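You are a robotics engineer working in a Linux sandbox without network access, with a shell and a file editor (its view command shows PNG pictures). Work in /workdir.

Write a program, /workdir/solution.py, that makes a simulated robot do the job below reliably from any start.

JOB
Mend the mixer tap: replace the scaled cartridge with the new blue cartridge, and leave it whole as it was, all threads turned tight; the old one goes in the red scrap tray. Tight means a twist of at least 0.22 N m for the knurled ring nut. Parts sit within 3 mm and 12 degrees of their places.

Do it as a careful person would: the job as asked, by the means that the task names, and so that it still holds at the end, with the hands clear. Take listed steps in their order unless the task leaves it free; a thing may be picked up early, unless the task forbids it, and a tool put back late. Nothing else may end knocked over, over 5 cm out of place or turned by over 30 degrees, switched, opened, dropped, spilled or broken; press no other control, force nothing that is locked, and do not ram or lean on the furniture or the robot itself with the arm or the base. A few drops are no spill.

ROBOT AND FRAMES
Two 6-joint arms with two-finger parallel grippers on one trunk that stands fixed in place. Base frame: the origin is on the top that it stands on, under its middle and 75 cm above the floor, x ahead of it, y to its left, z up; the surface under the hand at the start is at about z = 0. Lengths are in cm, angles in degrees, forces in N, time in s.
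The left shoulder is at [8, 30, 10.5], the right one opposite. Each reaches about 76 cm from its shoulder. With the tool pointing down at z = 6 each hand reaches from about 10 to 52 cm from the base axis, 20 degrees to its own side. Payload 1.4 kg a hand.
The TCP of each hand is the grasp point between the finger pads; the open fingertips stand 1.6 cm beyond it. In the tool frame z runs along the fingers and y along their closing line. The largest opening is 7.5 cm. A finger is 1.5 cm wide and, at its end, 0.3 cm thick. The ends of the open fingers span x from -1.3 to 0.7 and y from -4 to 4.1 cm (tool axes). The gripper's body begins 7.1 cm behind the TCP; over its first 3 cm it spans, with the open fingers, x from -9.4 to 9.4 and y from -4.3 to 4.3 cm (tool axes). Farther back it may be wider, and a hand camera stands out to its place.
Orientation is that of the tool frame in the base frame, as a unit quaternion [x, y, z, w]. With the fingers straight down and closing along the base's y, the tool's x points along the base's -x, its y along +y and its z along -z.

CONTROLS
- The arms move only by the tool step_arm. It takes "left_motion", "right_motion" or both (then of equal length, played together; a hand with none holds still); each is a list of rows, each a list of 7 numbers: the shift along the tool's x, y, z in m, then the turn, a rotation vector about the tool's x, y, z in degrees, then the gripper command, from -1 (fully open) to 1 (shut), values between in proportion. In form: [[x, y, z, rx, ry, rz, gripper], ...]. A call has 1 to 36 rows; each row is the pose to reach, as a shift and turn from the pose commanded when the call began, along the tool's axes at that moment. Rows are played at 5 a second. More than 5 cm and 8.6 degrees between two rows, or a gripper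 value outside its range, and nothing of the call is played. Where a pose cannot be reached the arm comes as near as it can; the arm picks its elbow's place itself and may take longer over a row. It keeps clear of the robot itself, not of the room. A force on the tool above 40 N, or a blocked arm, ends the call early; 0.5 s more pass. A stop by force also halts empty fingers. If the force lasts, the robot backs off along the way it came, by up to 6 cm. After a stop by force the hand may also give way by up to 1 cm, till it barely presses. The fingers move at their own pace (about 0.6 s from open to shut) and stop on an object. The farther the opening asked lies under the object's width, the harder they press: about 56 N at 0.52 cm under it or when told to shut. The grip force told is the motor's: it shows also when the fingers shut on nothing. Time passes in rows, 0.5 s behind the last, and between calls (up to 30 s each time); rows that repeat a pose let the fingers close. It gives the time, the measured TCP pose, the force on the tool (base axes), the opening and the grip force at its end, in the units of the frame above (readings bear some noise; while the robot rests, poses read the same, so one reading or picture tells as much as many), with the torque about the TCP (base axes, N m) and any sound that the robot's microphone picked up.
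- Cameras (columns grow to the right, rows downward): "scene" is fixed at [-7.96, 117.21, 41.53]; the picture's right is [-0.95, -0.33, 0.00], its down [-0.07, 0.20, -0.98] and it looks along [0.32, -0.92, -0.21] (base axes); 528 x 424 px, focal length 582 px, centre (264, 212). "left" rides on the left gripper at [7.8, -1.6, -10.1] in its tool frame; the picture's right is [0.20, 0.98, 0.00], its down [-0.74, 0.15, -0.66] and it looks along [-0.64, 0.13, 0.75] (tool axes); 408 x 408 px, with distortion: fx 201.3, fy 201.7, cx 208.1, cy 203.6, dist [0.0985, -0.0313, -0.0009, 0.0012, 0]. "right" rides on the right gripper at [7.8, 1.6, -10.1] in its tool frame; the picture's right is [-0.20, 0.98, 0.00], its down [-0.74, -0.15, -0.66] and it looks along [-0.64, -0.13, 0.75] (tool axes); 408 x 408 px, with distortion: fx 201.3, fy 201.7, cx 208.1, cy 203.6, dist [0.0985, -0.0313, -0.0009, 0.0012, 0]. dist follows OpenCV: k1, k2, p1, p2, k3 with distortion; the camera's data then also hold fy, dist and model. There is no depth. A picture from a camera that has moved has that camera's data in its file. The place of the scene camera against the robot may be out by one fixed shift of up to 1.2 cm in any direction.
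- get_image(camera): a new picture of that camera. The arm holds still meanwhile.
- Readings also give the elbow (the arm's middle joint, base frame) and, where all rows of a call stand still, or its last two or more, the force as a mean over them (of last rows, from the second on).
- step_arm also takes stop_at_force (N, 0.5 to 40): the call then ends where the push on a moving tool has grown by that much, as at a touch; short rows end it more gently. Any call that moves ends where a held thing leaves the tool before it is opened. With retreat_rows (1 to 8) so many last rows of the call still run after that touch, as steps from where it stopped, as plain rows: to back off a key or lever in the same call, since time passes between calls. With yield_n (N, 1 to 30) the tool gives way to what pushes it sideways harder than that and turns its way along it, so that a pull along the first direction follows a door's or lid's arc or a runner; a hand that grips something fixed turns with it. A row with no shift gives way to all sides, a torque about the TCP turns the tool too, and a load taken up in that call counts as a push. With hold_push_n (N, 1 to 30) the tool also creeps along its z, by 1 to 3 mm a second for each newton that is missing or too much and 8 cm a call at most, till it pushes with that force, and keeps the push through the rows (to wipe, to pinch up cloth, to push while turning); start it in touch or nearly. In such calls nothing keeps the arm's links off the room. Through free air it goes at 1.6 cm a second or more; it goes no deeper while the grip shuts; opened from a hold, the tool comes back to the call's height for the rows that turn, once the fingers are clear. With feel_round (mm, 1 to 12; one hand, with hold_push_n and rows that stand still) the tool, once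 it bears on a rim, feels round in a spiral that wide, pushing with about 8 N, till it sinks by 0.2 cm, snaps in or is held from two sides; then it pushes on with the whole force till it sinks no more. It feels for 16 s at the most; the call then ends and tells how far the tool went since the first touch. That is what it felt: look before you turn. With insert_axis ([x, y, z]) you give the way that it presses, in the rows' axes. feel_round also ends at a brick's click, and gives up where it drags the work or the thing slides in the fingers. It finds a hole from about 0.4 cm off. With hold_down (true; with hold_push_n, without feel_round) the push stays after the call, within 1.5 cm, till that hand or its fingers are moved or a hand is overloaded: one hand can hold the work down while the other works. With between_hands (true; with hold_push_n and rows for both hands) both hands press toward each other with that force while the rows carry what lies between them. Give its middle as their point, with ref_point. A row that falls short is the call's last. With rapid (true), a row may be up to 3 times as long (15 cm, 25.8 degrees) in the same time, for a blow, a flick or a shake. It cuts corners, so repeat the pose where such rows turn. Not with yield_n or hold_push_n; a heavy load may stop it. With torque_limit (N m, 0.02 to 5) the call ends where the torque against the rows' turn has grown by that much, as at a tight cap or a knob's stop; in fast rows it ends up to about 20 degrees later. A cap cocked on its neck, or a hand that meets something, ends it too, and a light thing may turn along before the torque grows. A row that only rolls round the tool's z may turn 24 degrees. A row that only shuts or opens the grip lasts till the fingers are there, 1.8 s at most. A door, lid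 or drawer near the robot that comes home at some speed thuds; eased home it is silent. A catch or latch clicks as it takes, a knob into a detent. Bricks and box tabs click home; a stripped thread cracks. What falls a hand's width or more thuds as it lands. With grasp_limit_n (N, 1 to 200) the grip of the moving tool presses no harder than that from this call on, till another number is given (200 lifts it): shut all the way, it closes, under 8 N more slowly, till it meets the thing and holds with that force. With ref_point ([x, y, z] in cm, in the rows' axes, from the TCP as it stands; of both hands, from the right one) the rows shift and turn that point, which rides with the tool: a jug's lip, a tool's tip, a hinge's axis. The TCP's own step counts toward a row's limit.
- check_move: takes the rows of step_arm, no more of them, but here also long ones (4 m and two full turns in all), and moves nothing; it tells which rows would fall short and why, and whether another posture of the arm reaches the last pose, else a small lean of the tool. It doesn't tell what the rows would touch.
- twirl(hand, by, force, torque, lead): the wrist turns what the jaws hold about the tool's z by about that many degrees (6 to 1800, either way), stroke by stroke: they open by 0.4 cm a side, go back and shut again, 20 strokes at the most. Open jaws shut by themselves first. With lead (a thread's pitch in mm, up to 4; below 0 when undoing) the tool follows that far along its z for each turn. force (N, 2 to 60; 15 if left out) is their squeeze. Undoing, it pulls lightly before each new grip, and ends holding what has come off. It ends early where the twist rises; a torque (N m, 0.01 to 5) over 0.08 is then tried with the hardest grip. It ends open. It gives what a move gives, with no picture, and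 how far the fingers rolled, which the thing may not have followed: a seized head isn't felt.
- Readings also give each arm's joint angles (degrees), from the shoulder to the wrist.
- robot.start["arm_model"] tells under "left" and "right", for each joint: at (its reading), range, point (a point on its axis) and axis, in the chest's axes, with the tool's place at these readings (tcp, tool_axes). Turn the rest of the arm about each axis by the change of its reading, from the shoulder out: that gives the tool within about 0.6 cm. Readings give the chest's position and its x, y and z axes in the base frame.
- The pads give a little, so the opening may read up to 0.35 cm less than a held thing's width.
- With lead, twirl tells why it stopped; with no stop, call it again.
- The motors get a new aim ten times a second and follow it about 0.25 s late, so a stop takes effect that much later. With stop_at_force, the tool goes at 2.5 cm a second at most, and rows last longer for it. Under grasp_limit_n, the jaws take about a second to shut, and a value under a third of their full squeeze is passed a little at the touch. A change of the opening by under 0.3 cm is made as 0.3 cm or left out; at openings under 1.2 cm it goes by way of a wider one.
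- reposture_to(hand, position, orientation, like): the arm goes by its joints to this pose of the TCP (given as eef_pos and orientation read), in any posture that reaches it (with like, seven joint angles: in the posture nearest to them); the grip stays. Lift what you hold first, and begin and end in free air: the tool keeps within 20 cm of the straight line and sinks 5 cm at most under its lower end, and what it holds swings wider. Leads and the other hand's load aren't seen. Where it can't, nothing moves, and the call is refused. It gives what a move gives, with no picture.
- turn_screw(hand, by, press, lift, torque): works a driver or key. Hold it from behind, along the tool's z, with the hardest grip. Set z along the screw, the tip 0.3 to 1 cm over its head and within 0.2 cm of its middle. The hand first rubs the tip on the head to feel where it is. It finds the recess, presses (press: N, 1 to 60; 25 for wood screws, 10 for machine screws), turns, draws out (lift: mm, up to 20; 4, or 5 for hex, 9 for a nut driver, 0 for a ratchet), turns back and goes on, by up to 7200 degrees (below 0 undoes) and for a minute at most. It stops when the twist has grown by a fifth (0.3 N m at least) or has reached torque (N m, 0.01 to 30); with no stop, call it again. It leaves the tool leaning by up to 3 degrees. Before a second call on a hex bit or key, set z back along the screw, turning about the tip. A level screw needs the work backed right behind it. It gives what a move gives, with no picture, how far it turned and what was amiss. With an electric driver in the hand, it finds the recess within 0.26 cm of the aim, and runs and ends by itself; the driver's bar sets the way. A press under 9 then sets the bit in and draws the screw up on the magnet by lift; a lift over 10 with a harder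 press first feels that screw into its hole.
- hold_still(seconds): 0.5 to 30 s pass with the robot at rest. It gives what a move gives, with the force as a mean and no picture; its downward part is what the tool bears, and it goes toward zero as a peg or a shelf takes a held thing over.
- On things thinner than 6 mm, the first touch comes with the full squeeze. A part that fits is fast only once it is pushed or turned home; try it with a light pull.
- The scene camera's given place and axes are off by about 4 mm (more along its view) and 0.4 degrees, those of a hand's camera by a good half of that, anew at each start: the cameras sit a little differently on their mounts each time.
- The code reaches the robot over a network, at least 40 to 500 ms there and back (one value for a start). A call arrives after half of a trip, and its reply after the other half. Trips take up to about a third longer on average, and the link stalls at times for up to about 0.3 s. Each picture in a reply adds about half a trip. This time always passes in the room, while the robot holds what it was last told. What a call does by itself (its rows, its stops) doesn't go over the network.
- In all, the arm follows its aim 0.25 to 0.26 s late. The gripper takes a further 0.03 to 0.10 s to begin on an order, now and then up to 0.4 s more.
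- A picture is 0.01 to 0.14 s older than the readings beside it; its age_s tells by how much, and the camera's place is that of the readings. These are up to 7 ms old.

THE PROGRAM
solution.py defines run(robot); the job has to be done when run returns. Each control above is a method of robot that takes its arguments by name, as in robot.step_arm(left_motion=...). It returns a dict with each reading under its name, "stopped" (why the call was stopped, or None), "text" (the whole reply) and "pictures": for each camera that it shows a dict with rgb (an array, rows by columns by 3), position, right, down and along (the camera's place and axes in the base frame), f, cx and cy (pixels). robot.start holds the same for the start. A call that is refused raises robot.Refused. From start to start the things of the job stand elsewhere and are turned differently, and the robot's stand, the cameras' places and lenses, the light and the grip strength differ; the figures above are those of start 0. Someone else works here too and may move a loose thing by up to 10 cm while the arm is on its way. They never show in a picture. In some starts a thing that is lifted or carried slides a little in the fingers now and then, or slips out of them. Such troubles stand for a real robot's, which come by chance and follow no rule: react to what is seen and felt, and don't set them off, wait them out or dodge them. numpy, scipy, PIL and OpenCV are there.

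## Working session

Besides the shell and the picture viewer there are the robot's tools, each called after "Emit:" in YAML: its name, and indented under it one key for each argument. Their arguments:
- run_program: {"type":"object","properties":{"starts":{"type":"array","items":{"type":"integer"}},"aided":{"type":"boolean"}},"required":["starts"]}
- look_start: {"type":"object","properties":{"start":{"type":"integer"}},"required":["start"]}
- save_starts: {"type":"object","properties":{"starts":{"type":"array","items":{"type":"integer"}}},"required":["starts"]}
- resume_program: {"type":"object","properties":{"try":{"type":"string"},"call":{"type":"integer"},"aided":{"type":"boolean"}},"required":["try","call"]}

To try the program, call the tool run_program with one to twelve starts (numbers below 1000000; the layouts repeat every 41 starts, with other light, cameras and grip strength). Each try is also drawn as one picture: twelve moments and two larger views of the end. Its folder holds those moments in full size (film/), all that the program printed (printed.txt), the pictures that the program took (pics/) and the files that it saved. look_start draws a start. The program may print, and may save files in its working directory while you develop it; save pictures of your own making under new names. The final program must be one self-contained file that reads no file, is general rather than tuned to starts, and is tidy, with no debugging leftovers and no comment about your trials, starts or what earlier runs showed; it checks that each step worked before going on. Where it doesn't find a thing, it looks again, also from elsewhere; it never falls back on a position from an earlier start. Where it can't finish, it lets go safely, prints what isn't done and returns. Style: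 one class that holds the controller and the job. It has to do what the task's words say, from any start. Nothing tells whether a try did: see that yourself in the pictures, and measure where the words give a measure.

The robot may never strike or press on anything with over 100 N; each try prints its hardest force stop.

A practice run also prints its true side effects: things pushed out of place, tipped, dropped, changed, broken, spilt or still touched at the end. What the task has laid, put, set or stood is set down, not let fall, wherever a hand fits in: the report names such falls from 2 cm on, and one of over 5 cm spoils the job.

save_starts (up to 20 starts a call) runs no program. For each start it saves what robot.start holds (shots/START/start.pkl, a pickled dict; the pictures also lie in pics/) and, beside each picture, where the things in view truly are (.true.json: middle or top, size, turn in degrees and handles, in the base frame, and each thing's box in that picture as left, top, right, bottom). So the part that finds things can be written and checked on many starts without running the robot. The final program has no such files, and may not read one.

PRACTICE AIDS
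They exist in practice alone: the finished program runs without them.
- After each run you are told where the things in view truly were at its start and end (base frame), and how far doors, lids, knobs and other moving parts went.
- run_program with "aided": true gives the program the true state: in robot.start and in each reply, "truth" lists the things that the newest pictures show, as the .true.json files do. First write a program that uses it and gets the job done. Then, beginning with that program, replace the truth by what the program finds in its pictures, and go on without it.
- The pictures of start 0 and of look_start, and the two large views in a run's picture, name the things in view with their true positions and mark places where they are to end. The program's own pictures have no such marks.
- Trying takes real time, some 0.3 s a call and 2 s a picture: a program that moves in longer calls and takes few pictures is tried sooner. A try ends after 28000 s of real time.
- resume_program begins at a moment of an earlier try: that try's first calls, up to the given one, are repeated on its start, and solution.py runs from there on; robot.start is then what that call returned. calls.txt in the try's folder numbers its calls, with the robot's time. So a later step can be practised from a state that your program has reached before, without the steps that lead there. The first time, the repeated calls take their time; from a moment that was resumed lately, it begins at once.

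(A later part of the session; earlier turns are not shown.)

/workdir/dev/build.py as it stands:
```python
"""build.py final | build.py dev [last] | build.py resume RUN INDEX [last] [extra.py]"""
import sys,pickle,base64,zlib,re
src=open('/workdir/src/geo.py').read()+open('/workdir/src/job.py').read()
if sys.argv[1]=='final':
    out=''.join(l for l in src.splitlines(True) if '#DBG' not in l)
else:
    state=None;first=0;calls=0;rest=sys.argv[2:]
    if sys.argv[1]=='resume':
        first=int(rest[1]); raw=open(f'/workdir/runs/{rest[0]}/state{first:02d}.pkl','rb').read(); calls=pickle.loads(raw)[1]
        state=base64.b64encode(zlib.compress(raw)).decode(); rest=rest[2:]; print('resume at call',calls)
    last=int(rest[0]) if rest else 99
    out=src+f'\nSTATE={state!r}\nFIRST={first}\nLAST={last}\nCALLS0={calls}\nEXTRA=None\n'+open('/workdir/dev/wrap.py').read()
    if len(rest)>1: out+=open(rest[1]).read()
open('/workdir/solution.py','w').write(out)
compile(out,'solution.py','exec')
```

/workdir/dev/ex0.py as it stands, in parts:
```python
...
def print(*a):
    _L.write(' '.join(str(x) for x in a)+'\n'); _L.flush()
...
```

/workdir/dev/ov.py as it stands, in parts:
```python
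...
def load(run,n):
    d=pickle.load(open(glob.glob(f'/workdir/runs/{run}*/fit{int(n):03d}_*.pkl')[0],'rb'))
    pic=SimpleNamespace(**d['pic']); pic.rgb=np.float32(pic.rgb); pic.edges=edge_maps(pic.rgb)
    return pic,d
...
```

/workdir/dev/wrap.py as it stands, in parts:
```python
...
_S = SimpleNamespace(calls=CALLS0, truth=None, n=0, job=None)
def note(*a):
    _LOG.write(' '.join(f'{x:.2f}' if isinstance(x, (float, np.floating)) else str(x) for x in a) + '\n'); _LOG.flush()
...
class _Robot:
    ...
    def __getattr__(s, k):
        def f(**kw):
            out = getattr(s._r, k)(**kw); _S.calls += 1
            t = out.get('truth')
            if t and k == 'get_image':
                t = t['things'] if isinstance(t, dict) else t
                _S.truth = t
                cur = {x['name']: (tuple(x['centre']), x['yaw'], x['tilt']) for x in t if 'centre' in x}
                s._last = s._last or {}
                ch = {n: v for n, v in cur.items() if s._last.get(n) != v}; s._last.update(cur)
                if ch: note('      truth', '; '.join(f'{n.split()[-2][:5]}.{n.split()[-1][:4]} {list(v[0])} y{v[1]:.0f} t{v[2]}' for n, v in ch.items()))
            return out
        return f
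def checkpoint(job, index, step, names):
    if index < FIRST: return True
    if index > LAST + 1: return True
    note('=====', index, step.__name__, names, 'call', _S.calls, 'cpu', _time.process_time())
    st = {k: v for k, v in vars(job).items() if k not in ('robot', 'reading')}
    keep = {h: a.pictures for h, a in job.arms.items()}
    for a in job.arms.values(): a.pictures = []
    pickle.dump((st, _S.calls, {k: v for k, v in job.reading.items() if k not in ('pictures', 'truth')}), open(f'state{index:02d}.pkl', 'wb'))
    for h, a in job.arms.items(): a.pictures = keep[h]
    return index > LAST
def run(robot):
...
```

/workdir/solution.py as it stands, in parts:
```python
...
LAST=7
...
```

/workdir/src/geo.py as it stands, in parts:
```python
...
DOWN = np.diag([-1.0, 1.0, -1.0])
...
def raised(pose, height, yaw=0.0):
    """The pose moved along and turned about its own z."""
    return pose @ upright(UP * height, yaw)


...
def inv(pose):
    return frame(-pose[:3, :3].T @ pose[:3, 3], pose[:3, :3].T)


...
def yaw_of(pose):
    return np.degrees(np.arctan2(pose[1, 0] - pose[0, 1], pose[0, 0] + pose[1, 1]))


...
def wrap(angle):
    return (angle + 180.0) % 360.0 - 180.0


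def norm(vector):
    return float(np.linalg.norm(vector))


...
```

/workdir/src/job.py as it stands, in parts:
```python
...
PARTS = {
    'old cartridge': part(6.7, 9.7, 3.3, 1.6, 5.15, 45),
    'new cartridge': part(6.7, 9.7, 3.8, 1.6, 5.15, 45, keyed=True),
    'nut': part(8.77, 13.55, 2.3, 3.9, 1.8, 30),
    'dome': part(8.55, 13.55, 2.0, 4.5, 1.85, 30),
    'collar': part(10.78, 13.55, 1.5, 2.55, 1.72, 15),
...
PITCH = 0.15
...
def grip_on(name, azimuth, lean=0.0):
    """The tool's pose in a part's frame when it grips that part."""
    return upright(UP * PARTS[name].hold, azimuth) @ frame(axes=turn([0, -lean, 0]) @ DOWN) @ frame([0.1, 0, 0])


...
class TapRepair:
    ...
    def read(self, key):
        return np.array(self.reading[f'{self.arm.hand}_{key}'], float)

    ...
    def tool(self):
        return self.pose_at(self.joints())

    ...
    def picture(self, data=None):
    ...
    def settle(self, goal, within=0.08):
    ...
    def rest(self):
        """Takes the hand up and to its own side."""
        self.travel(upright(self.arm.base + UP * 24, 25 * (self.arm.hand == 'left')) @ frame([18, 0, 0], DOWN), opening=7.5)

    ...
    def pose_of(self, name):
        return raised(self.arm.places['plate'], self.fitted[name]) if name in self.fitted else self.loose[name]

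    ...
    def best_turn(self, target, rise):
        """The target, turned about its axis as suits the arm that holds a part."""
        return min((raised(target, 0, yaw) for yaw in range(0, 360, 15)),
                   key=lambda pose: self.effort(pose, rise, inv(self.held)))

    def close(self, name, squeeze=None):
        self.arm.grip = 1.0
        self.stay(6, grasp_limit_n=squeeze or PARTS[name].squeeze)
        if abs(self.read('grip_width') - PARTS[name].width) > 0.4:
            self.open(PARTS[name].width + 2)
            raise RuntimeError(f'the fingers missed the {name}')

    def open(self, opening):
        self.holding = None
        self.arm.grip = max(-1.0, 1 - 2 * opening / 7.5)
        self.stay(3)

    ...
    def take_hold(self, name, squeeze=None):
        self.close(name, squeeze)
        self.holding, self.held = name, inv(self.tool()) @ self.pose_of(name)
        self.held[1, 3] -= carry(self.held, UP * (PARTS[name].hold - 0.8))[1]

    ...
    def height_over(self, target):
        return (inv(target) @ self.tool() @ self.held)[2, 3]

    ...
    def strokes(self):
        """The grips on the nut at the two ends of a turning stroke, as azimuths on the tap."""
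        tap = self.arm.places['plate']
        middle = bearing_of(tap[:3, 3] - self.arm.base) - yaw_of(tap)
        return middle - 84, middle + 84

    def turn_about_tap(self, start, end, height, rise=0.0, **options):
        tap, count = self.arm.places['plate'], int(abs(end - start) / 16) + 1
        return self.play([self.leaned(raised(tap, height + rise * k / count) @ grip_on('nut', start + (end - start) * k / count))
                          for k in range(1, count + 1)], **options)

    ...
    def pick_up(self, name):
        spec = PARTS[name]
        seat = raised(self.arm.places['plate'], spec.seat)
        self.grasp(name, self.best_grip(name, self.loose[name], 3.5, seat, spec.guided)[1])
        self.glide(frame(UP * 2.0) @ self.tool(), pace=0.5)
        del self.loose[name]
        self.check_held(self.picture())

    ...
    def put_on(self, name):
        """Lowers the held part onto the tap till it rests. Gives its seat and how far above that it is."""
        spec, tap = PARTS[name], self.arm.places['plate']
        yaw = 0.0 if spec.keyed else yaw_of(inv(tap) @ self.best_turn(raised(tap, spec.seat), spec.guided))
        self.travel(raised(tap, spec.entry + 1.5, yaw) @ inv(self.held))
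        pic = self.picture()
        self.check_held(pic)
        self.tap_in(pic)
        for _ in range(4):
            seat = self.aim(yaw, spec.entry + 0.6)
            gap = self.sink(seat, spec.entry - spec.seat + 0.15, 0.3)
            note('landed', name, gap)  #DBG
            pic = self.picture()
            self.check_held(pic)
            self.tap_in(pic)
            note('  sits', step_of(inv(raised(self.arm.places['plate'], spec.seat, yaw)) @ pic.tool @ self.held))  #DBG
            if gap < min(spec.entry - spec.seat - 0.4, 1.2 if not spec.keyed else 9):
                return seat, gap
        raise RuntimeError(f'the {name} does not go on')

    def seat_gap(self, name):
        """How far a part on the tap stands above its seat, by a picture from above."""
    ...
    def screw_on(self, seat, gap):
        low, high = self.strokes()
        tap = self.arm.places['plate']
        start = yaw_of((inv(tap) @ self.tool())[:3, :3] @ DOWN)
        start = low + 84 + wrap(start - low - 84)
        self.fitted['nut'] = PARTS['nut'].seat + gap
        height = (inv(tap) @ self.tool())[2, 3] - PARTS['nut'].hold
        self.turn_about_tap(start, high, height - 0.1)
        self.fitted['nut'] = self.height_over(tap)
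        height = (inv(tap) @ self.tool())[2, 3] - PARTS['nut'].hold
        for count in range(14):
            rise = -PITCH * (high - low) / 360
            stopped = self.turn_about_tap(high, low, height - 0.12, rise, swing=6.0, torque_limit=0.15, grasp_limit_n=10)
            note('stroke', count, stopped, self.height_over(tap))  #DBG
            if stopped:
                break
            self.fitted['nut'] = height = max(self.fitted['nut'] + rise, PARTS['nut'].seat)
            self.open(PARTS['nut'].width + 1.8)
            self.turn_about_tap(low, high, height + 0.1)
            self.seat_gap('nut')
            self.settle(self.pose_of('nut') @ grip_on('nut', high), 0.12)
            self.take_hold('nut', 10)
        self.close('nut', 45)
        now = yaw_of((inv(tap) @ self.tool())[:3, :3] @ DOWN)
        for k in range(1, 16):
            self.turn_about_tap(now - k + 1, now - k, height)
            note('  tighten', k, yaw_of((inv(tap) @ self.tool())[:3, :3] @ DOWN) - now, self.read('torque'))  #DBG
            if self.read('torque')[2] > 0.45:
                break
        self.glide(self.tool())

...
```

Emit:
resume_program:
  try: "011_start0"
  call: 258
  aided: true

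```text
start 0: the program ran to its end; ended at 564 s after 45 calls; force stops 0; side effects: mx nut is still touched; picture: runs/012_start0/film.png
truly, at the start (base frame, cm): mixer tap middle [30.4, 15.0, 4.9], turned -64.0 degrees; blue cartridge middle [36.5, 39.3, 4.5], turned -102.0 degrees; red collar ring middle [32.0, 15.8, 11.2], turned -64.0 degrees; dome cover middle [32.0, 15.8, 9.6], turned -64.0 degrees; mixer lever middle [29.5, 14.6, 13.2], turned -64.0 degrees; red scrap tray top [30.2, -8.5, 0.4], turned -78.0 degrees; mixer tap leaflet middle [56.8, 15.6, 13.3], turned -91.0 degrees; spare parts board middle [31.1, 46.5, 0.6], turned -102.0 degrees; red scrap tray middle [30.2, -8.5, 1.1], turned -78.0 degrees
truly, at the end (base frame, cm): mixer tap middle [30.4, 15.0, 4.9], turned -64.0 degrees; blue cartridge middle [31.8, 15.7, 10.1], turned -66.0 degrees; red collar ring middle [23.2, 40.6, 1.6], turned 3.0 degrees; knurled ring nut middle [32.0, 15.8, 9.9], turned -68.0 degrees; dome cover middle [31.1, 54.3, 2.2], turned 4.0 degrees; mixer lever middle [21.4, 49.4, 2.3], turned -37.0 degrees; scaled cartridge middle [29.8, -7.1, 3.8], turned -47.0 degrees; red scrap tray top [30.2, -8.5, 0.4], turned -78.0 degrees; mixer tap leaflet middle [56.8, 15.6, 13.3], turned -91.0 degrees; red scrap tray middle [30.2, -8.5, 1.1], turned -78.0 degrees; spare parts board middle [31.1, 46.5, 0.6], turned -102.0 degrees
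~^^^^^^^^^^^^^^^^^^^^^^^^^^^
  File "solution.py", line 937, in turn_about_tap
    return self.play([self.leaned(raised(tap, height + rise * k / count) @ grip_on('nut', start + (end - start) * k / count))
           ~~~~~~~~~^^^^^^^^^^^^^^^^^^^^^^^^^^^^^^^^^^^^^^^^^^^^^^^^^^^^^^^^^^^^^^^^^^^^^^^^^^^^^^^^^^^^^^^^^^^^^^^^^^^^^^^^^
                      for k in range(1, count + 1)], **options)
                      ^^^^^^^^^^^^^^^^^^^^^^^^^^^^^^^^^^^^^^^^^
  File "solution.py", line 527, in play
    self.lose_hold()
    ~~~~~~~~~~~~~~^^
  File "solution.py", line 836, in lose_hold
    raise RuntimeError(f'the {name} slipped out of the fingers')
RuntimeError: the nut slipped out of the fingers
```

```bash
cd /workdir && sed -n '/===== 7/,/Traceback/p' runs/012_start0/log.txt | cut -c1-250
```

```text
===== 7 refit ['nut'] call 258 cpu 0.57
GRASP nut [ -0.07   0.07   1.8    0.     0.   -45.  ]
    #259 t503.1 n29 l [39.32 52.66  6.3 ] err [-0.32 -0.02 -0.13] [-0.1  0.9  0.5] F [8.0, 4.6, 1.2] T [0.02, 0.03, 0.02] w 6.10 0.00  
      truth mixer.tap [30.4, 15.0, 4.9] y-64 t0; blue.cart [31.8, 15.7, 10.1] y-66 t1; colla.ring [23.2, 40.6, 1.6] y3 t0; ring.nut [40.5, 52.5, 1.8] y5 t0; dome.cove [31.1, 54.3, 2.2] y4 t0; mixer.leve [21.4, 49.4, 2.3] y-37 t0; scale.cart [29.8, -7
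spot nut [39.43 52.7   1.04] 87.00 moved [-0.02 -0.04 -0.06] support 0.72 123
      [fit001]
  tint nut [1.41 0.25]
    #261 t505.4 n5 l [39.36 52.63  3.44] err [-0.24  0.01  0.05] [-0.1  0.7  0.4] F [-0.2, 0.8, 0.7] T [0.0, 0.07, 0.02] w 6.10 0.00  
    #262 t506.6 n2 l [39.36 52.63  2.84] err [-0.2   0.01  0.2 ] [-0.2  0.4  0.4] F [1.7, 2.5, 3.6] T [0.05, 0.11, 0.06] w 6.10 0.10  
    #263 t507.8 n2 l [39.36 52.63  2.84] err [-0.19 -0.04  0.16] [-0.   0.6  0.1] F [3.7, 3.9, 6.6] T [0.06, 0.14, 0.07] w 6.10 0.30  
    #264 t509.2 n2 l [39.36 52.63  2.84] err [-0.19 -0.03  0.13] [-0.   0.6  0.1] F [-0.5, -0.6, 6.0] T [0.2, 0.12, 0.05] w 6.10 0.00  
    #265 t510.5 n2 l [39.36 52.63  2.84] err [-0.19 -0.05  0.1 ] [ 0.   0.4 -0. ] F [5.4, 4.1, 9.7] T [0.12, 0.19, 0.07] w 6.10 0.10  
    #266 t511.7 n2 l [39.36 52.63  2.84] err [-0.18 -0.07  0.1 ] [ 0.2  0.3 -0.1] F [4.1, 4.2, 8.9] T [0.11, 0.23, 0.03] w 6.10 0.30  
spot nut [39.3  52.39  1.23] 87.00 moved [-0.32  0.11  0.13] support 0.84 124
      [fit002]
  tint nut [1.52 0.2 ]
    #268 t513.4 n2 l [39.23 52.32  3.03] err [-0.05  0.21 -0.06] [ 0.6  0.1 -0.2] F [4.2, 5.4, 8.2] T [0.06, 0.24, 0.08] w 6.10 0.50  
    #269 t514.7 n2 l [39.23 52.32  3.03] err [ 0.02  0.14 -0.09] [ 0.6  0.1 -0.3] F [-7.2, -3.2, 1.8] T [0.08, 0.12, 0.04] w 6.10 0.10  
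    #270 t515.9 n2 l [39.23 52.32  3.03] err [ 0.13  0.05 -0.03] [ 0.1 -0.3 -0.2] F [-7.1, -4.2, 1.7] T [0.08, 0.12, 0.0] w 6.10 0.30  
    #271 t517.1 n2 l [39.23 52.32  3.03] err [ 0.12  0.09 -0.  ] [ 0.1 -0.3 -0.2] F [3.4, 3.4, 5.9] T [0.09, 0.19, 0.02] w 6.10 0.50  
    #272 t518.4 n2 l [39.23 52.32  3.03] err [ 0.11  0.07 -0.  ] [ 0.1 -0.3 -0.2] F [4.4, 3.8, 5.6] T [0.11, 0.17, 0.0] w 6.10 0.10  
    #273 t521.6 n7 l [39.23 52.32  3.03] err [ 0.15  0.02 -0.03] [-0.2 -0.4 -0.2] F [-7.7, -3.8, 0.9] T [0.08, 0.09, 0.01] w 3.92 25.40  
    #274 t523.5 n5 l [39.37 52.33  5.  ] err [ 0.5  -0.02 -0.25] [-0.6 -1.2  0. ] F [-2.4, -1.4, -0.7] T [0.06, -0.01, 0.04] w 3.92 26.30  
      truth ring.nut [41.1, 52.4, 3.5] y5 t2
held nut [-0.05  0.02 -0.03 -0.17 -0.33  0.02] support 0.92 99
      [fit003]
    #276 t530.8 n29 l [30.84 15.44 16.81] err [-0.12 -0.02  0.27] [-0.4  0.4  0.4] F [-3.4, 1.9, -2.6] T [-0.02, 0.06, 0.04] w 3.92 25.80  
      truth ring.nut [32.0, 15.7, 15.9] y-70 t0
held nut [-0.01  0.01  0.01 -0.08 -0.16 -0.  ] support 0.81 98
      [fit004]
track plate [-0.01 -0.08  0.16  0.1   0.26  0.18] support 0.89 341
      [fit005]
    #278 t532.6 n2 l [30.72 15.46 16.05] err [-0.01 -0.01  0.25] [-0.1  0.6  0.3] F [3.7, -2.6, 1.6] T [0.0, 0.05, 0.0] w 3.92 25.80  
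    #279 t533.8 n2 l [30.72 15.46 16.05] err [ 0.04 -0.05 -0.04] [-0.   0.1  0. ] F [4.1, -2.7, 1.3] T [-0.06, 0.12, 0.01] w 3.92 25.90  
      truth ring.nut [32.1, 15.8, 14.8] y-70 t1
held nut [ 0.01 -0.   -0.01 -0.16  0.05 -0.01] support 0.83 98
      [fit006]
track plate [ 0.1  -0.09  0.22  0.18  0.17 -0.15] support 0.93 315
      [fit007]
aim [ 0.1   0.02 -0.05  0.18  0.06  0.15]
    #281 t535.6 n2 l [30.68 15.38 16.1 ] err [ 0.1   0.03 -0.08] [0.2 0.2 0.2] F [4.2, -2.5, 1.9] T [0.0, 0.08, 0.03] w 3.92 25.60  
    #282 t536.9 n2 l [30.68 15.38 16.1 ] err [0.05 0.03 0.01] [-0.1 -0.1  0.1] F [5.9, -3.1, 2.5] T [0.01, 0.03, 0.02] w 3.92 26.40  
      truth ring.nut [32.0, 15.8, 14.9] y-70 t0
held nut [-0.    0.   -0.   -0.14 -0.01 -0.01] support 0.83 98
      [fit008]
track plate [ 0.07 -0.04  0.21  0.12  0.11 -0.01] support 0.92 319
      [fit009]
aim [ 0.08  0.04  0.03  0.05 -0.31  0.07]
    #284 t538.7 n2 l [30.68 15.35 15.81] err [ 0.    0.03 -0.01] [ 0.1 -0.2  0.1] F [5.0, -2.0, 2.0] T [-0.03, 0.03, 0.03] w 3.92 26.20  
  sink 5.09 5.08 [ 0.01  0.03  5.08  0.02 -0.17  0.11]
    #285 t540.0 n2 l [30.68 15.35 15.51] err [-0.04  0.01  0.  ] [ 0.1 -0.1  0. ] F [5.7, -1.9, 2.2] T [0.0, 0.06, 0.04] w 3.92 26.50  
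  sink 4.79 4.79 [-0.04  0.02  4.79  0.08 -0.07  0.  ]
    #286 t541.2 n2 l [30.69 15.35 15.21] err [ 0.01  0.01 -0.02] [ 0.1 -0.1  0.1] F [4.9, -2.8, 2.2] T [0.02, 0.01, 0.05] w 3.92 26.00  
  sink 4.49 4.47 [ 0.01  0.01  4.47  0.08 -0.07  0.11]
    #287 t542.4 n2 l [30.69 15.35 14.91] err [-0.05  0.02 -0.03] [ 0.1 -0.1  0. ] F [5.5, -2.3, 2.1] T [0.01, 0.07, 0.02] w 3.92 26.20  
  sink 4.19 4.16 [-0.04  0.03  4.16  0.08 -0.07  0.  ]
    #288 t543.7 n2 l [30.69 15.35 14.61] err [-0.01 -0.01  0.02] [ 0.1 -0.2  0. ] F [4.1, -2.4, 1.6] T [-0.02, 0.04, 0.03] w 3.92 26.20  
  sink 3.89 3.91 [-0.01 -0.01  3.91  0.02 -0.17  0.01]
    #289 t544.9 n2 l [30.69 15.35 14.31] err [ 0.03 -0.05 -0.01] [ 0.  -0.3  0. ] F [4.1, -2.2, 1.2] T [-0.03, 0.03, -0.01] w 3.92 26.60  
  sink 3.59 3.58 [ 0.02 -0.06  3.58 -0.03 -0.27  0.01]
    #290 t546.2 n2 l [30.69 15.35 14.01] err [-0.04 -0.06 -0.08] [ 0.1 -0.1  0. ] F [4.8, -2.2, 1.4] T [0.0, 0.06, 0.02] w 3.92 26.10  
  sink 3.29 3.21 [-0.05 -0.05  3.21  0.09 -0.08  0.  ]
    #291 t547.4 n2 l [30.69 15.36 13.71] err [-0.   -0.02  0.  ] [ 0.1 -0.1  0. ] F [5.0, -1.7, 2.3] T [0.01, 0.01, 0.01] w 3.92 25.90  
  sink 2.99 2.99 [-0.01 -0.01  2.99  0.08 -0.07  0.  ]
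    #292 t548.6 n2 l [30.69 15.36 13.41] err [ 0.02 -0.04 -0.07] [ 0.1 -0.1  0. ] F [5.2, -3.9, 2.1] T [0.01, 0.06, 0.0] w 3.92 25.80  
  sink 2.69 2.62 [ 0.02 -0.04  2.62  0.08 -0.07  0.  ]
    #293 t549.9 n2 l [30.69 15.36 13.11] err [ 0.03 -0.09  0.02] [ 0.1 -0.2  0. ] F [4.5, -1.8, 2.0] T [-0.01, 0.04, 0.02] w 3.92 26.30  
  sink 2.39 2.41 [ 0.02 -0.09  2.41  0.03 -0.17  0.01]
    #294 t551.1 n2 l [30.69 15.36 12.81] err [ 0.05 -0.07 -0.05] [ 0.1 -0.2  0. ] F [4.5, -2.3, 1.7] T [0.02, 0.04, 0.05] w 3.92 26.00  
  sink 2.09 2.04 [ 0.04 -0.08  2.04  0.02 -0.17  0.01]
    #295 t552.4 n2 l [30.69 15.36 12.51] err [-0.01 -0.06 -0.06] [ 0.1 -0.1  0. ] F [5.9, -3.0, 1.5] T [0.04, 0.06, 0.04] w 3.92 26.30  
  sink 1.79 1.73 [-0.02 -0.05  1.73  0.08 -0.08  0.  ]
    #296 t553.6 n2 l [30.69 15.36 12.21] err [ 0.01 -0.04 -0.05] [ 0.1 -0.1  0.1] F [4.6, -2.8, 1.5] T [0.01, 0.02, 0.07] w 3.92 25.40  
  sink 1.49 1.44 [ 0.01 -0.04  1.44  0.08 -0.07  0.11]
    #297 t554.8 n2 l [30.69 15.36 11.91] err [-0.05 -0.03 -0.13] [ 0.1 -0.1  0. ] F [5.6, -3.0, 1.9] T [0.0, 0.02, 0.05] w 3.92 26.30  
  sink 1.19 1.06 [-0.05 -0.01  1.06  0.08 -0.07  0.  ]
    #298 t556.1 n2 l [30.69 15.36 11.61] err [-0.05  0.   -0.09] [ 0.1 -0.2  0.1] F [4.0, -2.5, 1.2] T [0.03, 0.04, 0.06] w 3.92 26.40  
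  sink 0.89 0.80 [-0.04  0.01  0.8   0.03 -0.17  0.11]
    #299 t557.3 n2 l [30.69 15.36 11.31] err [-0.02 -0.01 -0.07] [ 0.1 -0.2  0.1] F [4.0, -3.2, 0.5] T [0.0, 0.06, 0.03] w 3.92 26.00  
  sink 0.59 0.52 [-0.02 -0.    0.52  0.03 -0.17  0.11]
    #300 t558.5 n2 l [30.69 15.36 11.01] err [-0.03 -0.04  0.11] [-0.1 -0.6  0. ] F [5.2, -2.8, 7.3] T [0.04, 0.16, 0.03] w 3.89 25.80  
  sink 0.29 0.40 [-0.02 -0.04  0.4  -0.2  -0.57  0.01]
    #301 t559.8 n2 l [30.69 15.36 10.71] err [-0.02 -0.04  0.36] [-0.3 -0.9  0. ] F [3.7, -3.2, 13.5] T [0.04, 0.16, 0.03] w 3.89 26.00  
  sink -0.01 0.35 [-0.01 -0.05  0.35 -0.48 -0.81  0.01]
landed nut 0.35
      truth ring.nut [32.0, 15.8, 9.9] y-70 t0
held nut [ 0.03 -0.   -0.03  0.11  1.03 -0.02] support 0.80 70
      [fit010]
track plate [ 0.03 -0.05  0.11  0.07  0.3   0.2 ] support 0.93 221
      [fit011]
  sits [ 0.01  0.03  0.47 -0.   -0.21 -0.22]
    #303 t564.0 n13 l [30.64 15.25 10.97] err [ 1.27  1.45 -0.05] [ 4.3 -4.4 -1. ] F [6.9, 7.1, 8.5] T [-0.03, 0.03, -0.13] w 2.66 27.00  
Traceback (most recent call last):
```

```bash
cd /workdir && python3 - <<'E'
s=open('src/job.py').read()
s=s.replace('''        yaw = 0.0 if spec.keyed else yaw_of(inv(tap) @ self.best_turn(raised(tap, spec.seat), spec.guided))
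''','''        yaw = 0.0 if spec.keyed else yaw_of(inv(tap) @ self.best_turn(raised(tap, spec.seat), spec.guided))
        if name == 'nut':
            yaw = self.strokes()[1] - yaw_of(inv(self.held)[:3, :3] @ DOWN)
''')
a=s.index("        start = yaw_of((inv(tap) @ self.tool())[:3, :3] @ DOWN)\n        start = low + 84")
b=s.index("        self.close('nut', 45)")
s=s[:a]+'''        self.fitted['nut'] = PARTS['nut'].seat + gap
        height = (inv(tap) @ self.tool())[2, 3] - PARTS['nut'].hold
        for count in range(14):
            rise = -PITCH * (high - low) / 360
            stopped = self.turn_about_tap(high, low, height - 0.1, rise, swing=4.0, torque_limit=0.15, grasp_limit_n=20)
            note('stroke', count, stopped, self.height_over(tap), yaw_of((inv(tap) @ self.tool())[:3, :3] @ DOWN) - high)  #DBG
            if stopped:
                break
            self.fitted['nut'] = height = max(self.fitted['nut'] + rise, PARTS['nut'].seat)
            self.open(PARTS['nut'].width + 1.8)
            self.turn_about_tap(low, high, height + 0.1)
            self.seat_gap('nut')
            self.settle(self.pose_of('nut') @ grip_on('nut', high), 0.12)
            self.take_hold('nut', 20)
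        self.picture()
'''+s[b:]
open('src/job.py','w').write(s)
E
python3 dev/build.py resume 011_start0 7 7
```

```text
resume at call 258
```

Emit:
resume_program:
  try: "011_start0"
  call: 258
  aided: true

```text
start 0: the program ran to its end; ended at 744 s after 109 calls; force stops 0; side effects: none; picture: runs/013_start0/film.png
truly, at the start (base frame, cm): mixer tap middle [30.4, 15.0, 4.9], turned -64.0 degrees; blue cartridge middle [36.5, 39.3, 4.5], turned -102.0 degrees; red collar ring middle [32.0, 15.8, 11.2], turned -64.0 degrees; dome cover middle [32.0, 15.8, 9.6], turned -64.0 degrees; mixer lever middle [29.5, 14.6, 13.2], turned -64.0 degrees; red scrap tray top [30.2, -8.5, 0.4], turned -78.0 degrees; mixer tap leaflet middle [56.8, 15.6, 13.3], turned -91.0 degrees; spare parts board middle [31.1, 46.5, 0.6], turned -102.0 degrees; red scrap tray middle [30.2, -8.5, 1.1], turned -78.0 degrees
truly, at the end (base frame, cm): mixer tap middle [30.4, 15.0, 4.9], turned -64.0 degrees; blue cartridge middle [31.8, 15.7, 10.1], turned -66.0 degrees; red collar ring middle [23.2, 40.6, 1.6], turned 3.0 degrees; knurled ring nut middle [32.0, 15.8, 9.5], turned 25.0 degrees; dome cover middle [31.1, 54.3, 2.2], turned 4.0 degrees; mixer lever middle [21.4, 49.4, 2.3], turned -37.0 degrees; scaled cartridge middle [29.8, -7.1, 3.8], turned -47.0 degrees; red scrap tray top [30.2, -8.5, 0.4], turned -78.0 degrees; mixer tap leaflet middle [56.8, 15.6, 13.3], turned -91.0 degrees; red scrap tray middle [30.2, -8.5, 1.1], turned -78.0 degrees; spare parts board middle [31.1, 46.5, 0.6], turned -102.0 degrees
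```

```bash
cd /workdir && sed -n '/landed/,$p' runs/013_start0/log.txt | grep -v '\[fit' | cut -c1-250
```

```text
landed nut 0.40
      truth ring.nut [32.0, 15.8, 9.9] y18 t0
held nut [ 0.02 -0.   -0.01 -0.06 -0.03 -0.  ] support 0.83 71
track plate [ 0.1  -0.15  0.03 -0.09  0.22 -0.48] support 0.82 223
  sits [-0.04 -0.02  0.49 -0.21  0.39  0.52]
    #300 t567.5 n36 l [30.75 15.57 10.79] err [-0.13 -0.17  0.19] [-0.3 -0.4  1.6] F [2.3, -2.5, 8.7] T [-0.06, 0.07, 0.1] w 3.92 22.00  
    #301 t570.3 n10 l [30.82 15.54 10.77] err [-0.16  0.02  0.21] [-0.3 -0.6  1.2] F [2.2, -4.7, 8.5] T [0.16, 0.21, 0.08] w 3.92 22.30  
stroke 0 None 9.27 -166.84
    #302 t572.1 n4 l [30.82 15.54 10.77] err [-0.13  0.04  0.05] [-0.2 -0.3  0.8] F [-2.6, 1.4, -0.8] T [0.05, 0.01, 0.03] w 5.70 0.10  
    #303 t577.7 n23 l [30.72 15.37 11.02] err [-0.1  -0.05 -0.1 ] [ 0.2  0.1 -0.5] F [2.3, -0.8, -0.2] T [-0.03, 0.01, -0.06] w 5.70 0.00  
      truth ring.nut [32.0, 15.8, 9.9] y-150 t0
track plate [-0.02  0.14  0.17 -0.11 -0.01  0.18] support 0.76 354
seat gap nut [ 0.02 -0.01  0.41  0.07  0.11 -0.  ] 0.83
    #305 t579.5 n2 l [30.8  15.48 11.07] err [-0.08 -0.07 -0.12] [ 0.3 -0.1 -0.1] F [4.7, -2.1, 1.6] T [0.03, 0.05, -0.03] w 5.70 0.20  
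    #306 t580.7 n2 l [30.8  15.48 11.07] err [ 0.02  0.09 -0.13] [ 0.1 -0.1  0.2] F [1.2, -0.6, -0.8] T [0.09, 0.0, -0.04] w 5.70 0.00  
    #307 t582.0 n2 l [30.8  15.48 11.07] err [ 0.03 -0.01 -0.05] [ 0.2 -0.2  0.1] F [-2.1, 0.6, -2.3] T [0.07, 0.01, -0.02] w 5.70 0.00  
    #308 t585.6 n7 l [30.8  15.48 11.07] err [ 0.12  0.06 -0.03] [ 0.1 -0.2  0.2] F [-5.2, 0.4, -0.1] T [0.2, 0.05, 0.03] w 3.89 16.70  
    #309 t594.0 n36 l [30.85 15.66 10.91] err [-0.16 -0.17  0.12] [-0.7  0.4  2. ] F [2.2, -4.0, 3.5] T [-0.02, -0.2, 0.08] w 3.89 16.50  
    #310 t596.7 n9 l [30.9  15.65 10.9 ] err [-0.28 -0.18  0.11] [-0.7  0.5  1.3] F [3.0, -2.5, 6.5] T [-0.01, 0.17, 0.08] w 3.89 16.70  
stroke 1 None 9.20 -166.49
    #311 t598.6 n4 l [30.9  15.65 10.9 ] err [-0.16 -0.11  0.08] [-0.7  0.4  0.6] F [0.2, -1.1, 1.0] T [0.01, 0.06, 0.03] w 5.70 0.10  
    #312 t604.0 n23 l [30.8  15.48 11.1 ] err [-0.04 -0.2   0.13] [-0.3  0.3 -0.5] F [4.6, -2.3, 1.3] T [-0.02, 0.01, -0.04] w 5.70 0.00  
      truth ring.nut [32.0, 15.8, 9.8] y43 t0
track plate [-0.04  0.06  0.15 -0.05  0.06  0.13] support 0.79 349
seat gap nut [ 0.02 -0.01  0.33 -0.15 -0.08 -0.  ] 0.89
    #314 t605.8 n2 l [30.82 15.53 10.98] err [-0.04 -0.17  0.06] [-0.4  0.3 -0.3] F [4.9, -2.7, 1.6] T [-0.03, 0.03, 0.0] w 5.70 0.10  
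    #315 t607.0 n2 l [30.82 15.53 10.98] err [-0.07 -0.1   0.05] [-0.2  0.3  0.1] F [3.9, -3.2, 1.6] T [-0.04, 0.06, -0.02] w 5.70 0.00  
    #316 t608.3 n2 l [30.82 15.53 10.98] err [ 0.03 -0.08 -0.03] [-0.2 -0.   0.2] F [4.3, -1.5, 1.9] T [-0.02, 0.07, -0.01] w 5.70 0.00  
    #317 t611.7 n7 l [30.82 15.53 10.98] err [ 0.04 -0.05 -0.02] [-0.2 -0.   0.2] F [-1.4, 1.1, 0.3] T [-0.06, -0.07, 0.05] w 3.92 16.80  
    #318 t620.1 n36 l [30.86 15.71 10.82] err [-0.19 -0.11  0.13] [-0.8  0.1  1.9] F [0.8, -4.6, 5.7] T [0.12, -0.07, 0.08] w 3.92 16.30  
    #319 t622.7 n9 l [30.92 15.7  10.81] err [-0.19 -0.07  0.11] [-0.8  0.1  1.4] F [-1.3, -0.7, 0.0] T [-0.12, -0.3, 0.12] w 3.92 16.60  
stroke 2 None 9.12 -166.24
    #320 t624.6 n4 l [30.92 15.7  10.81] err [-0.06  0.    0.18] [-0.4 -0.2  0.8] F [0.7, -0.5, 1.1] T [-0.03, 0.05, 0.06] w 5.70 0.00  
    #321 t630.0 n23 l [30.82 15.53 11.01] err [0.05 0.01 0.01] [ 0.1 -0.4 -0.6] F [4.6, -2.3, 0.5] T [0.01, 0.05, -0.04] w 5.70 0.00  
      truth ring.nut [32.0, 15.8, 9.7] y-123 t0
track plate [ 0.03  0.01  0.17 -0.02  0.02 -0.06] support 0.76 346
seat gap nut [ 0.02 -0.    0.25 -0.2  -0.26 -0.  ] 0.79
    #323 t631.9 n2 l [30.82 15.52 10.92] err [-0.03  0.04 -0.05] [ 0.  -0.1 -0.2] F [4.9, -1.2, 2.2] T [0.01, 0.1, -0.08] w 5.70 0.10  
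    #324 t635.3 n7 l [30.82 15.52 10.92] err [ 0.03 -0.05 -0.03] [ 0.  -0.4  0.1] F [5.2, -2.4, 2.4] T [0.14, 0.24, -0.08] w 3.92 16.60  
    #325 t644.2 n36 l [30.87 15.7  10.77] err [-0.17 -0.13  0.12] [-0.7 -0.   2.2] F [0.8, -2.9, 4.1] T [0.02, -0.32, 0.1] w 3.92 16.70  
    #326 t646.8 n9 l [30.92 15.69 10.75] err [-0.27 -0.14  0.13] [-0.8  0.1  1.2] F [2.4, -3.4, 3.0] T [0.0, 0.05, 0.07] w 3.92 16.40  
stroke 3 None 9.09 -166.50
    #327 t648.7 n4 l [30.92 15.69 10.75] err [-0.09 -0.01  0.16] [-0.3 -0.3  0.7] F [0.5, -1.5, 1.2] T [-0.03, 0.07, 0.0] w 5.70 0.10  
    #328 t654.1 n23 l [30.82 15.52 10.95] err [ 0.08 -0.03  0.04] [ 0.1 -0.2 -0.4] F [3.7, -1.8, 0.5] T [-0.06, -0.01, -0.06] w 5.70 0.10  
      truth blue.cart [31.8, 15.7, 10.1] y-66 t0; ring.nut [32.0, 15.8, 9.6] y71 t0
track plate [-0.   -0.02  0.19 -0.01  0.03 -0.06] support 0.77 344
seat gap nut [ 0.02 -0.01  0.18 -0.19 -0.13 -0.  ] 0.87
    #330 t655.9 n2 l [30.79 15.51 10.88] err [ 0.01 -0.02  0.07] [ 0.1 -0.2 -0.1] F [4.9, -2.0, 1.9] T [0.0, 0.04, -0.06] w 5.70 0.00  
    #331 t659.6 n7 l [30.79 15.51 10.88] err [ 0.05 -0.02  0.05] [-0.2 -0.3  0.2] F [0.1, -2.4, -0.5] T [0.03, -0.11, -0.05] w 3.89 16.30  
    #332 t668.8 n36 l [30.84 15.69 10.72] err [-0.19 -0.12  0.15] [-0.6 -0.   2.1] F [2.1, -2.8, 7.0] T [-0.04, -0.03, 0.07] w 3.89 16.50  
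    #333 t671.5 n9 l [30.89 15.68 10.71] err [-0.17 -0.03  0.17] [-0.6  0.2  1.5] F [2.5, -3.1, 4.4] T [-0.1, -0.09, 0.08] w 3.89 16.20  
stroke 4 None 9.00 -166.35
    #334 t673.3 n4 l [30.89 15.68 10.71] err [-0.09  0.01  0.05] [-0.4 -0.1  0.7] F [1.6, -1.7, 0.1] T [-0.03, 0.04, 0.05] w 5.70 0.10  
    #335 t678.8 n23 l [30.79 15.51 10.91] err [-0.02  0.04 -0.05] [-0.  -0.1 -0.7] F [4.3, -2.2, 1.2] T [-0.01, 0.03, -0.02] w 5.70 0.00  
      truth ring.nut [32.0, 15.8, 9.6] y-94 t0
track plate [ 0.    0.08  0.09  0.14  0.11 -0.12] support 0.80 347
seat gap nut [ 0.05 -0.04  0.19 -0.31 -0.25 -0.  ] 0.88
    #337 t680.6 n2 l [30.86 15.54 10.7 ] err [-0.06  0.01  0.04] [-0.1 -0.  -0.2] F [3.4, -3.3, 1.3] T [0.0, 0.08, 0.01] w 5.70 0.10  
    #338 t684.0 n7 l [30.86 15.54 10.7 ] err [ 0.04 -0.    0.03] [-0.4 -0.6 -0. ] F [4.9, -2.7, 2.1] T [0.07, 0.13, -0.03] w 3.92 15.80  
    #339 t693.7 n36 l [30.91 15.72 10.55] err [-0.22 -0.17  0.14] [-0.7  0.3  2.2] F [1.7, -3.5, 5.2] T [0.0, -0.11, 0.13] w 3.92 16.40  
    #340 t696.3 n9 l [30.96 15.72 10.53] err [-0.26 -0.14  0.14] [-0.8 -0.   1.3] F [1.4, -3.9, 6.3] T [-0.03, 0.02, 0.1] w 3.92 16.50  
stroke 5 None 8.83 -166.67
    #341 t698.2 n4 l [30.96 15.72 10.53] err [-0.06  0.01  0.15] [-0.4 -0.3  0.6] F [-0.9, 0.5, 0.9] T [-0.05, 0.06, 0.05] w 5.74 0.00  
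    #342 t703.6 n23 l [30.86 15.54 10.76] err [-0.01  0.07 -0.04] [ 0.1 -0.3 -0.6] F [4.5, -2.8, 0.8] T [0.03, 0.05, -0.08] w 5.74 0.10  
      truth ring.nut [32.0, 15.8, 9.5] y100 t0
track plate [ 0.03 -0.04  0.09  0.12  0.08 -0.01] support 0.85 345
seat gap nut [ 0.04 -0.05  0.12 -0.29 -0.2  -0.01] 0.88
    #344 t705.4 n2 l [30.85 15.53 10.66] err [0.07 0.04 0.02] [-0.  -0.5 -0.4] F [2.8, -1.2, 0.8] T [-0.01, 0.03, -0.06] w 5.74 0.00  
    #345 t709.1 n7 l [30.85 15.53 10.66] err [ 0.08 -0.   -0.03] [ 0.1 -0.3  0.1] F [3.0, -2.5, 2.9] T [0.0, -0.02, -0.01] w 3.92 16.80  
    #346 t715.7 n36 l [30.89 15.71 10.5 ] err [-0.07 -0.29  0.12] [-1.  -0.1 66.2] F [-3.8, 3.0, -0.5] T [-0.1, -0.06, -0.24] w 3.89 16.10 stopped in row 21 (left hand): the torque grew by the amount asked; the commanded pose is now the measured one 
stroke 6 stopped in row 21 (left hand): the torque grew by the amount asked; the commanded pose is now the measured one 8.83 -71.15
      truth ring.nut [32.0, 15.8, 9.5] y34 t0
    #348 t718.4 n7 l [30.74 15.34 10.63] err [0.09 0.07 0.02] [ 0.2 -0.7  0.8] F [1.2, -1.4, 0.9] T [-0.13, -0.01, -0.23] w 3.85 43.20  
    #349 t719.6 n2 l [30.81 15.64 10.66] err [ 0.01 -0.17  0.01] [-0.5 -0.5  1.1] F [3.0, -1.6, 0.3] T [-0.03, -0.03, -0.24] w 3.85 43.00  
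  tighten 1 0.11 [-0.03 -0.03 -0.24]
    #350 t720.8 n2 l [30.81 15.64 10.66] err [ 0.01 -0.19 -0.  ] [-0.5 -0.5  2.1] F [4.8, -3.1, 3.6] T [-0.05, -0.02, -0.12] w 3.85 43.30  
  tighten 2 0.11 [-0.05 -0.02 -0.12]
    #351 t722.0 n2 l [30.81 15.64 10.66] err [-0.01 -0.22 -0.02] [-0.5 -0.6  2.8] F [4.5, -3.8, 3.5] T [0.04, -0.03, -0.06] w 3.85 43.10  
  tighten 3 -0.14 [ 0.04 -0.03 -0.06]
    #352 t723.2 n2 l [30.81 15.64 10.66] err [-0.01 -0.24 -0.01] [-0.6 -0.5  3.6] F [3.6, -3.3, 2.9] T [0.03, 0.03, 0.11] w 3.85 43.00  
  tighten 4 -0.36 [0.03 0.03 0.11]
    #353 t724.5 n2 l [30.81 15.65 10.66] err [-0.08 -0.34 -0.05] [-0.4 -0.5  4.1] F [-3.5, 2.6, -0.6] T [-0.17, 0.04, 0.24] w 3.85 42.90  
  tighten 5 -0.84 [-0.17  0.04  0.24]
    #354 t725.7 n2 l [30.81 15.65 10.66] err [-0.07 -0.33 -0.03] [-0.7 -0.5  4.4] F [2.4, -2.2, 1.4] T [0.04, 0.06, 0.24] w 3.85 43.50  
  tighten 6 -1.53 [0.04 0.06 0.24]
    #355 t727.0 n2 l [30.81 15.65 10.66] err [-0.09 -0.32 -0.06] [-0.6 -0.6  3.4] F [-4.1, 1.8, 0.4] T [-0.08, 0.08, 0.06] w 3.85 43.10  
  tighten 7 -3.51 [-0.08  0.08  0.06]
    #356 t728.2 n2 l [30.81 15.65 10.66] err [-0.07 -0.29 -0.04] [-0.6 -0.4  3.5] F [-4.5, 2.0, -0.5] T [-0.04, 0.01, 0.1] w 3.85 43.30  
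  tighten 8 -4.45 [-0.04  0.01  0.1 ]
    #357 t729.5 n2 l [30.82 15.65 10.66] err [-0.09 -0.33 -0.04] [-0.6 -0.4  3.4] F [-1.0, 0.7, 1.2] T [-0.04, 0.12, 0.08] w 3.85 42.70  
  tighten 9 -5.51 [-0.04  0.12  0.08]
    #358 t730.7 n2 l [30.82 15.65 10.66] err [-0.05 -0.28 -0.03] [-0.8 -0.4  3.4] F [3.4, -2.4, 3.3] T [0.09, 0.08, 0.11] w 3.85 42.60  
  tighten 10 -6.56 [0.09 0.08 0.11]
    #359 t732.0 n2 l [30.82 15.66 10.66] err [-0.08 -0.3  -0.05] [-0.7 -0.4  3.3] F [-4.9, 2.3, -0.7] T [-0.06, 0.04, 0.11] w 3.85 43.00  
  tighten 11 -7.62 [-0.06  0.04  0.11]
    #360 t733.3 n2 l [30.82 15.66 10.66] err [-0.09 -0.31 -0.05] [-0.7 -0.3  3.6] F [-5.4, 1.8, 0.3] T [-0.08, -0.08, 0.1] w 3.85 42.90  
  tighten 12 -8.34 [-0.08 -0.08  0.1 ]
    #361 t734.5 n2 l [30.82 15.66 10.66] err [-0.08 -0.29 -0.05] [-0.7 -0.2  3.5] F [-5.2, 1.6, -0.1] T [-0.1, -0.04, 0.1] w 3.85 42.60  
  tighten 13 -9.40 [-0.1  -0.04  0.1 ]
    #362 t735.8 n2 l [30.82 15.66 10.66] err [-0.09 -0.3  -0.05] [-0.7 -0.2  3.6] F [-4.6, 1.4, -0.5] T [-0.09, -0.07, 0.1] w 3.85 42.70  
  tighten 14 -10.34 [-0.09 -0.07  0.1 ]
    #363 t737.0 n2 l [30.82 15.66 10.66] err [-0.11 -0.34 -0.05] [-0.7 -0.2  4.5] F [-5.7, 1.5, -0.2] T [-0.09, -0.04, 0.26] w 3.85 42.70  
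  tighten 15 -10.48 [-0.09 -0.04  0.26]
    #364 t738.3 n2 l [30.71 15.32 10.61] err [ 0.04  0.03 -0.  ] [-0.3 -0.5  0.5] F [2.8, -0.6, 5.4] T [0.0, 0.1, -0.32] w 3.85 42.60  
    #365 t740.1 n4 l [30.71 15.32 10.61] err [-0.02 -0.01 -0.03] [-0.3 -0.3  2. ] F [1.8, -1.9, 1.3] T [0.0, 0.0, -0.06] w 5.33 0.20  
    #366 t743.2 n11 l [30.69 15.31 17.86] err [-0.06 -0.07  0.05] [-0.2 -0.7  1.8] F [-4.4, 2.6, -3.1] T [-0.05, -0.01, -0.07] w 5.33 0.10  
      truth ring.nut [32.0, 15.8, 9.5] y25 t0
track plate [ 0.05 -0.21  0.14  0.05  0.12  0.02] support 0.87 378
seat gap nut [ 0.02  0.02 -0.08  0.44  0.27  0.  ] 0.81
===== 8 refit ['dome'] call 367 cpu 2.98
END call 367 cpu 2.98
```

```bash
cd /workdir && python3 - <<'E'
s=open('dev/wrap.py').read()
s=s.replace("            out = getattr(s._r, k)(**kw); _S.calls += 1\n","            if _S.job is not None: _ALL.write(pickle.dumps((_S.calls, snapshot(_S.job)))); _ALL.flush()\n            out = getattr(s._r, k)(**kw); _S.calls += 1\n")
a=s.index("    st = {k: v for k"); b=s.index("    return index > LAST")
s=s[:a]+"    open(f'state{index:02d}.pkl', 'wb').write(snapshot(job))\n"+s[b:]
s=s.replace("def checkpoint(","""_ALL = open('allstates.pkl', 'wb')
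def snapshot(job):
    st = {k: v for k, v in vars(job).items() if k not in ('robot', 'reading')}
    keep = {h: a.pictures for h, a in job.arms.items()}
    for a in job.arms.values(): a.pictures = []
    raw = pickle.dumps((st, _S.calls, {k: v for k, v in job.reading.items() if k not in ('pictures', 'truth')}))
    for h, a in job.arms.items(): a.pictures = keep[h]
    return raw
def checkpoint(""")
open('dev/wrap.py','w').write(s)
s=open('dev/build.py').read()
s=s.replace("""        first=int(rest[1]); raw=open(f'/workdir/runs/{rest[0]}/state{first:02d}.pkl','rb').read(); calls=pickle.loads(raw)[1]
""","""        first=int(rest[1].split('@')[0])
        if '@' in rest[1]:
            f=open(f'/workdir/runs/{rest[0]}/allstates.pkl','rb')
            while True:
                c,raw=pickle.load(f)
                if c==int(rest[1].split('@')[1]): break
        else: raw=open(f'/workdir/runs/{rest[0]}/state{first:02d}.pkl','rb').read()
        calls=pickle.loads(raw)[1]
""")
open('dev/build.py','w').write(s)
E
cat > dev/x1.py <<'E'

def EXTRA(job):
    self=job
    self.pick_up('nut'); seat,gap=self.put_on('nut')
    low, high = self.strokes(); tap = self.arm.places['plate']
    self.fitted['nut'] = PARTS['nut'].seat + gap
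    height = (inv(tap) @ self.tool())[2, 3] - PARTS['nut'].hold
    for count in range(6):
        rise = -PITCH * (high - low) / 360
        self.turn_about_tap(high, low, height - 0.1, rise)
        self.fitted['nut'] = height = max(self.fitted['nut'] + rise, PARTS['nut'].seat)
        self.open(PARTS['nut'].width + 1.8)
        self.turn_about_tap(low, high, height + 0.1)
        self.seat_gap('nut')
        self.settle(self.pose_of('nut') @ grip_on('nut', high), 0.12)
        self.take_hold('nut', 45)
    note('LAST')
    self.turn_about_tap(high, high-50, height-0.05)
    for k in range(60):
        now=high-50-1.5*k
        self.turn_about_tap(now,now-1.5,height-0.05)
        note('  step', now-1.5-high, wrap(yaw_of((inv(tap) @ self.tool())[:3, :3] @ DOWN) - high), self.read('torque')[2], self.reading['left_joint angles'])
        if k%3==2: self.picture()
        if self.read('torque')[2] > 0.9: break
    self.picture()
E
python3 - <<'E'
import pickle,numpy as np
m=pickle.load(open('/workdir/shots/0/start.pkl','rb'))['arm_model']['left']
a=np.array(m['axis'][6]);p=np.array(m['point'][6]);d=np.array(m['tcp'])-p
print(m, np.linalg.norm(d-a*(d@a)))
E
python3 dev/build.py resume 011_start0 7 7 dev/x1.py
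```

```text
{'at': [0.29, 24.44, 0.01, 76.99, 78.16, 89.48, 0.69], 'range': [[-148.0, 173.0], [-88.0, 118.0], [0.0, 0.0], [2.0, 175.0], [-88.0, 88.0], [2.0, 178.0], [-118.0, 118.0]], 'point': [[6.0, 30.0, -4.09], [8.0, 29.99, 0.0], [8.0, 29.99, 0.0], [18.92, 29.93, 24.04], [44.12, 29.81, 25.07], [48.13, 29.79, 17.69], [44.2, 29.78, 14.14]], 'axis': [[0.0, 0.0, -1.0], [0.005, 1.0, 0.0], [0.0, 0.0, 0.0], [0.005, 1.0, 0.0], [0.005, 1.0, 0.0], [1.0, -0.005, 0.0072], [-0.0071, 0.0092, 0.9999]], 'slides': [False, False, False, False, False, False, False], 'tcp': [39.9, 29.63, 1.01], 'tool_axes': [[-1.0, -0.0071, -0.007], [-0.0071, 0.9999, -0.0092], [0.0071, -0.0092, -0.9999]]} 4.393220552166517
resume at call 258
```

Emit:
resume_program:
  try: "011_start0"
  call: 258
  aided: true

```text
start 0: the program ran to its end; ended at 729 s after 139 calls; force stops 0; side effects: mx nut is still touched; picture: runs/014_start0/film.png
truly, at the start (base frame, cm): mixer tap middle [30.4, 15.0, 4.9], turned -64.0 degrees; blue cartridge middle [36.5, 39.3, 4.5], turned -102.0 degrees; red collar ring middle [32.0, 15.8, 11.2], turned -64.0 degrees; dome cover middle [32.0, 15.8, 9.6], turned -64.0 degrees; mixer lever middle [29.5, 14.6, 13.2], turned -64.0 degrees; red scrap tray top [30.2, -8.5, 0.4], turned -78.0 degrees; mixer tap leaflet middle [56.8, 15.6, 13.3], turned -91.0 degrees; spare parts board middle [31.1, 46.5, 0.6], turned -102.0 degrees; red scrap tray middle [30.2, -8.5, 1.1], turned -78.0 degrees
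truly, at the end (base frame, cm): mixer tap middle [30.4, 15.0, 4.9], turned -64.0 degrees; blue cartridge middle [31.8, 15.7, 10.1], turned -66.0 degrees; red collar ring middle [23.2, 40.6, 1.6], turned 3.0 degrees; knurled ring nut middle [32.0, 15.8, 9.5], turned 4.0 degrees; dome cover middle [31.1, 54.3, 2.2], turned 4.0 degrees; mixer lever middle [21.4, 49.4, 2.3], turned -37.0 degrees; scaled cartridge middle [29.8, -7.1, 3.8], turned -47.0 degrees; red scrap tray top [30.2, -8.5, 0.4], turned -78.0 degrees; mixer tap leaflet middle [56.8, 15.6, 13.3], turned -91.0 degrees; red scrap tray middle [30.2, -8.5, 1.1], turned -78.0 degrees; spare parts board middle [31.1, 46.5, 0.6], turned -102.0 degrees
```

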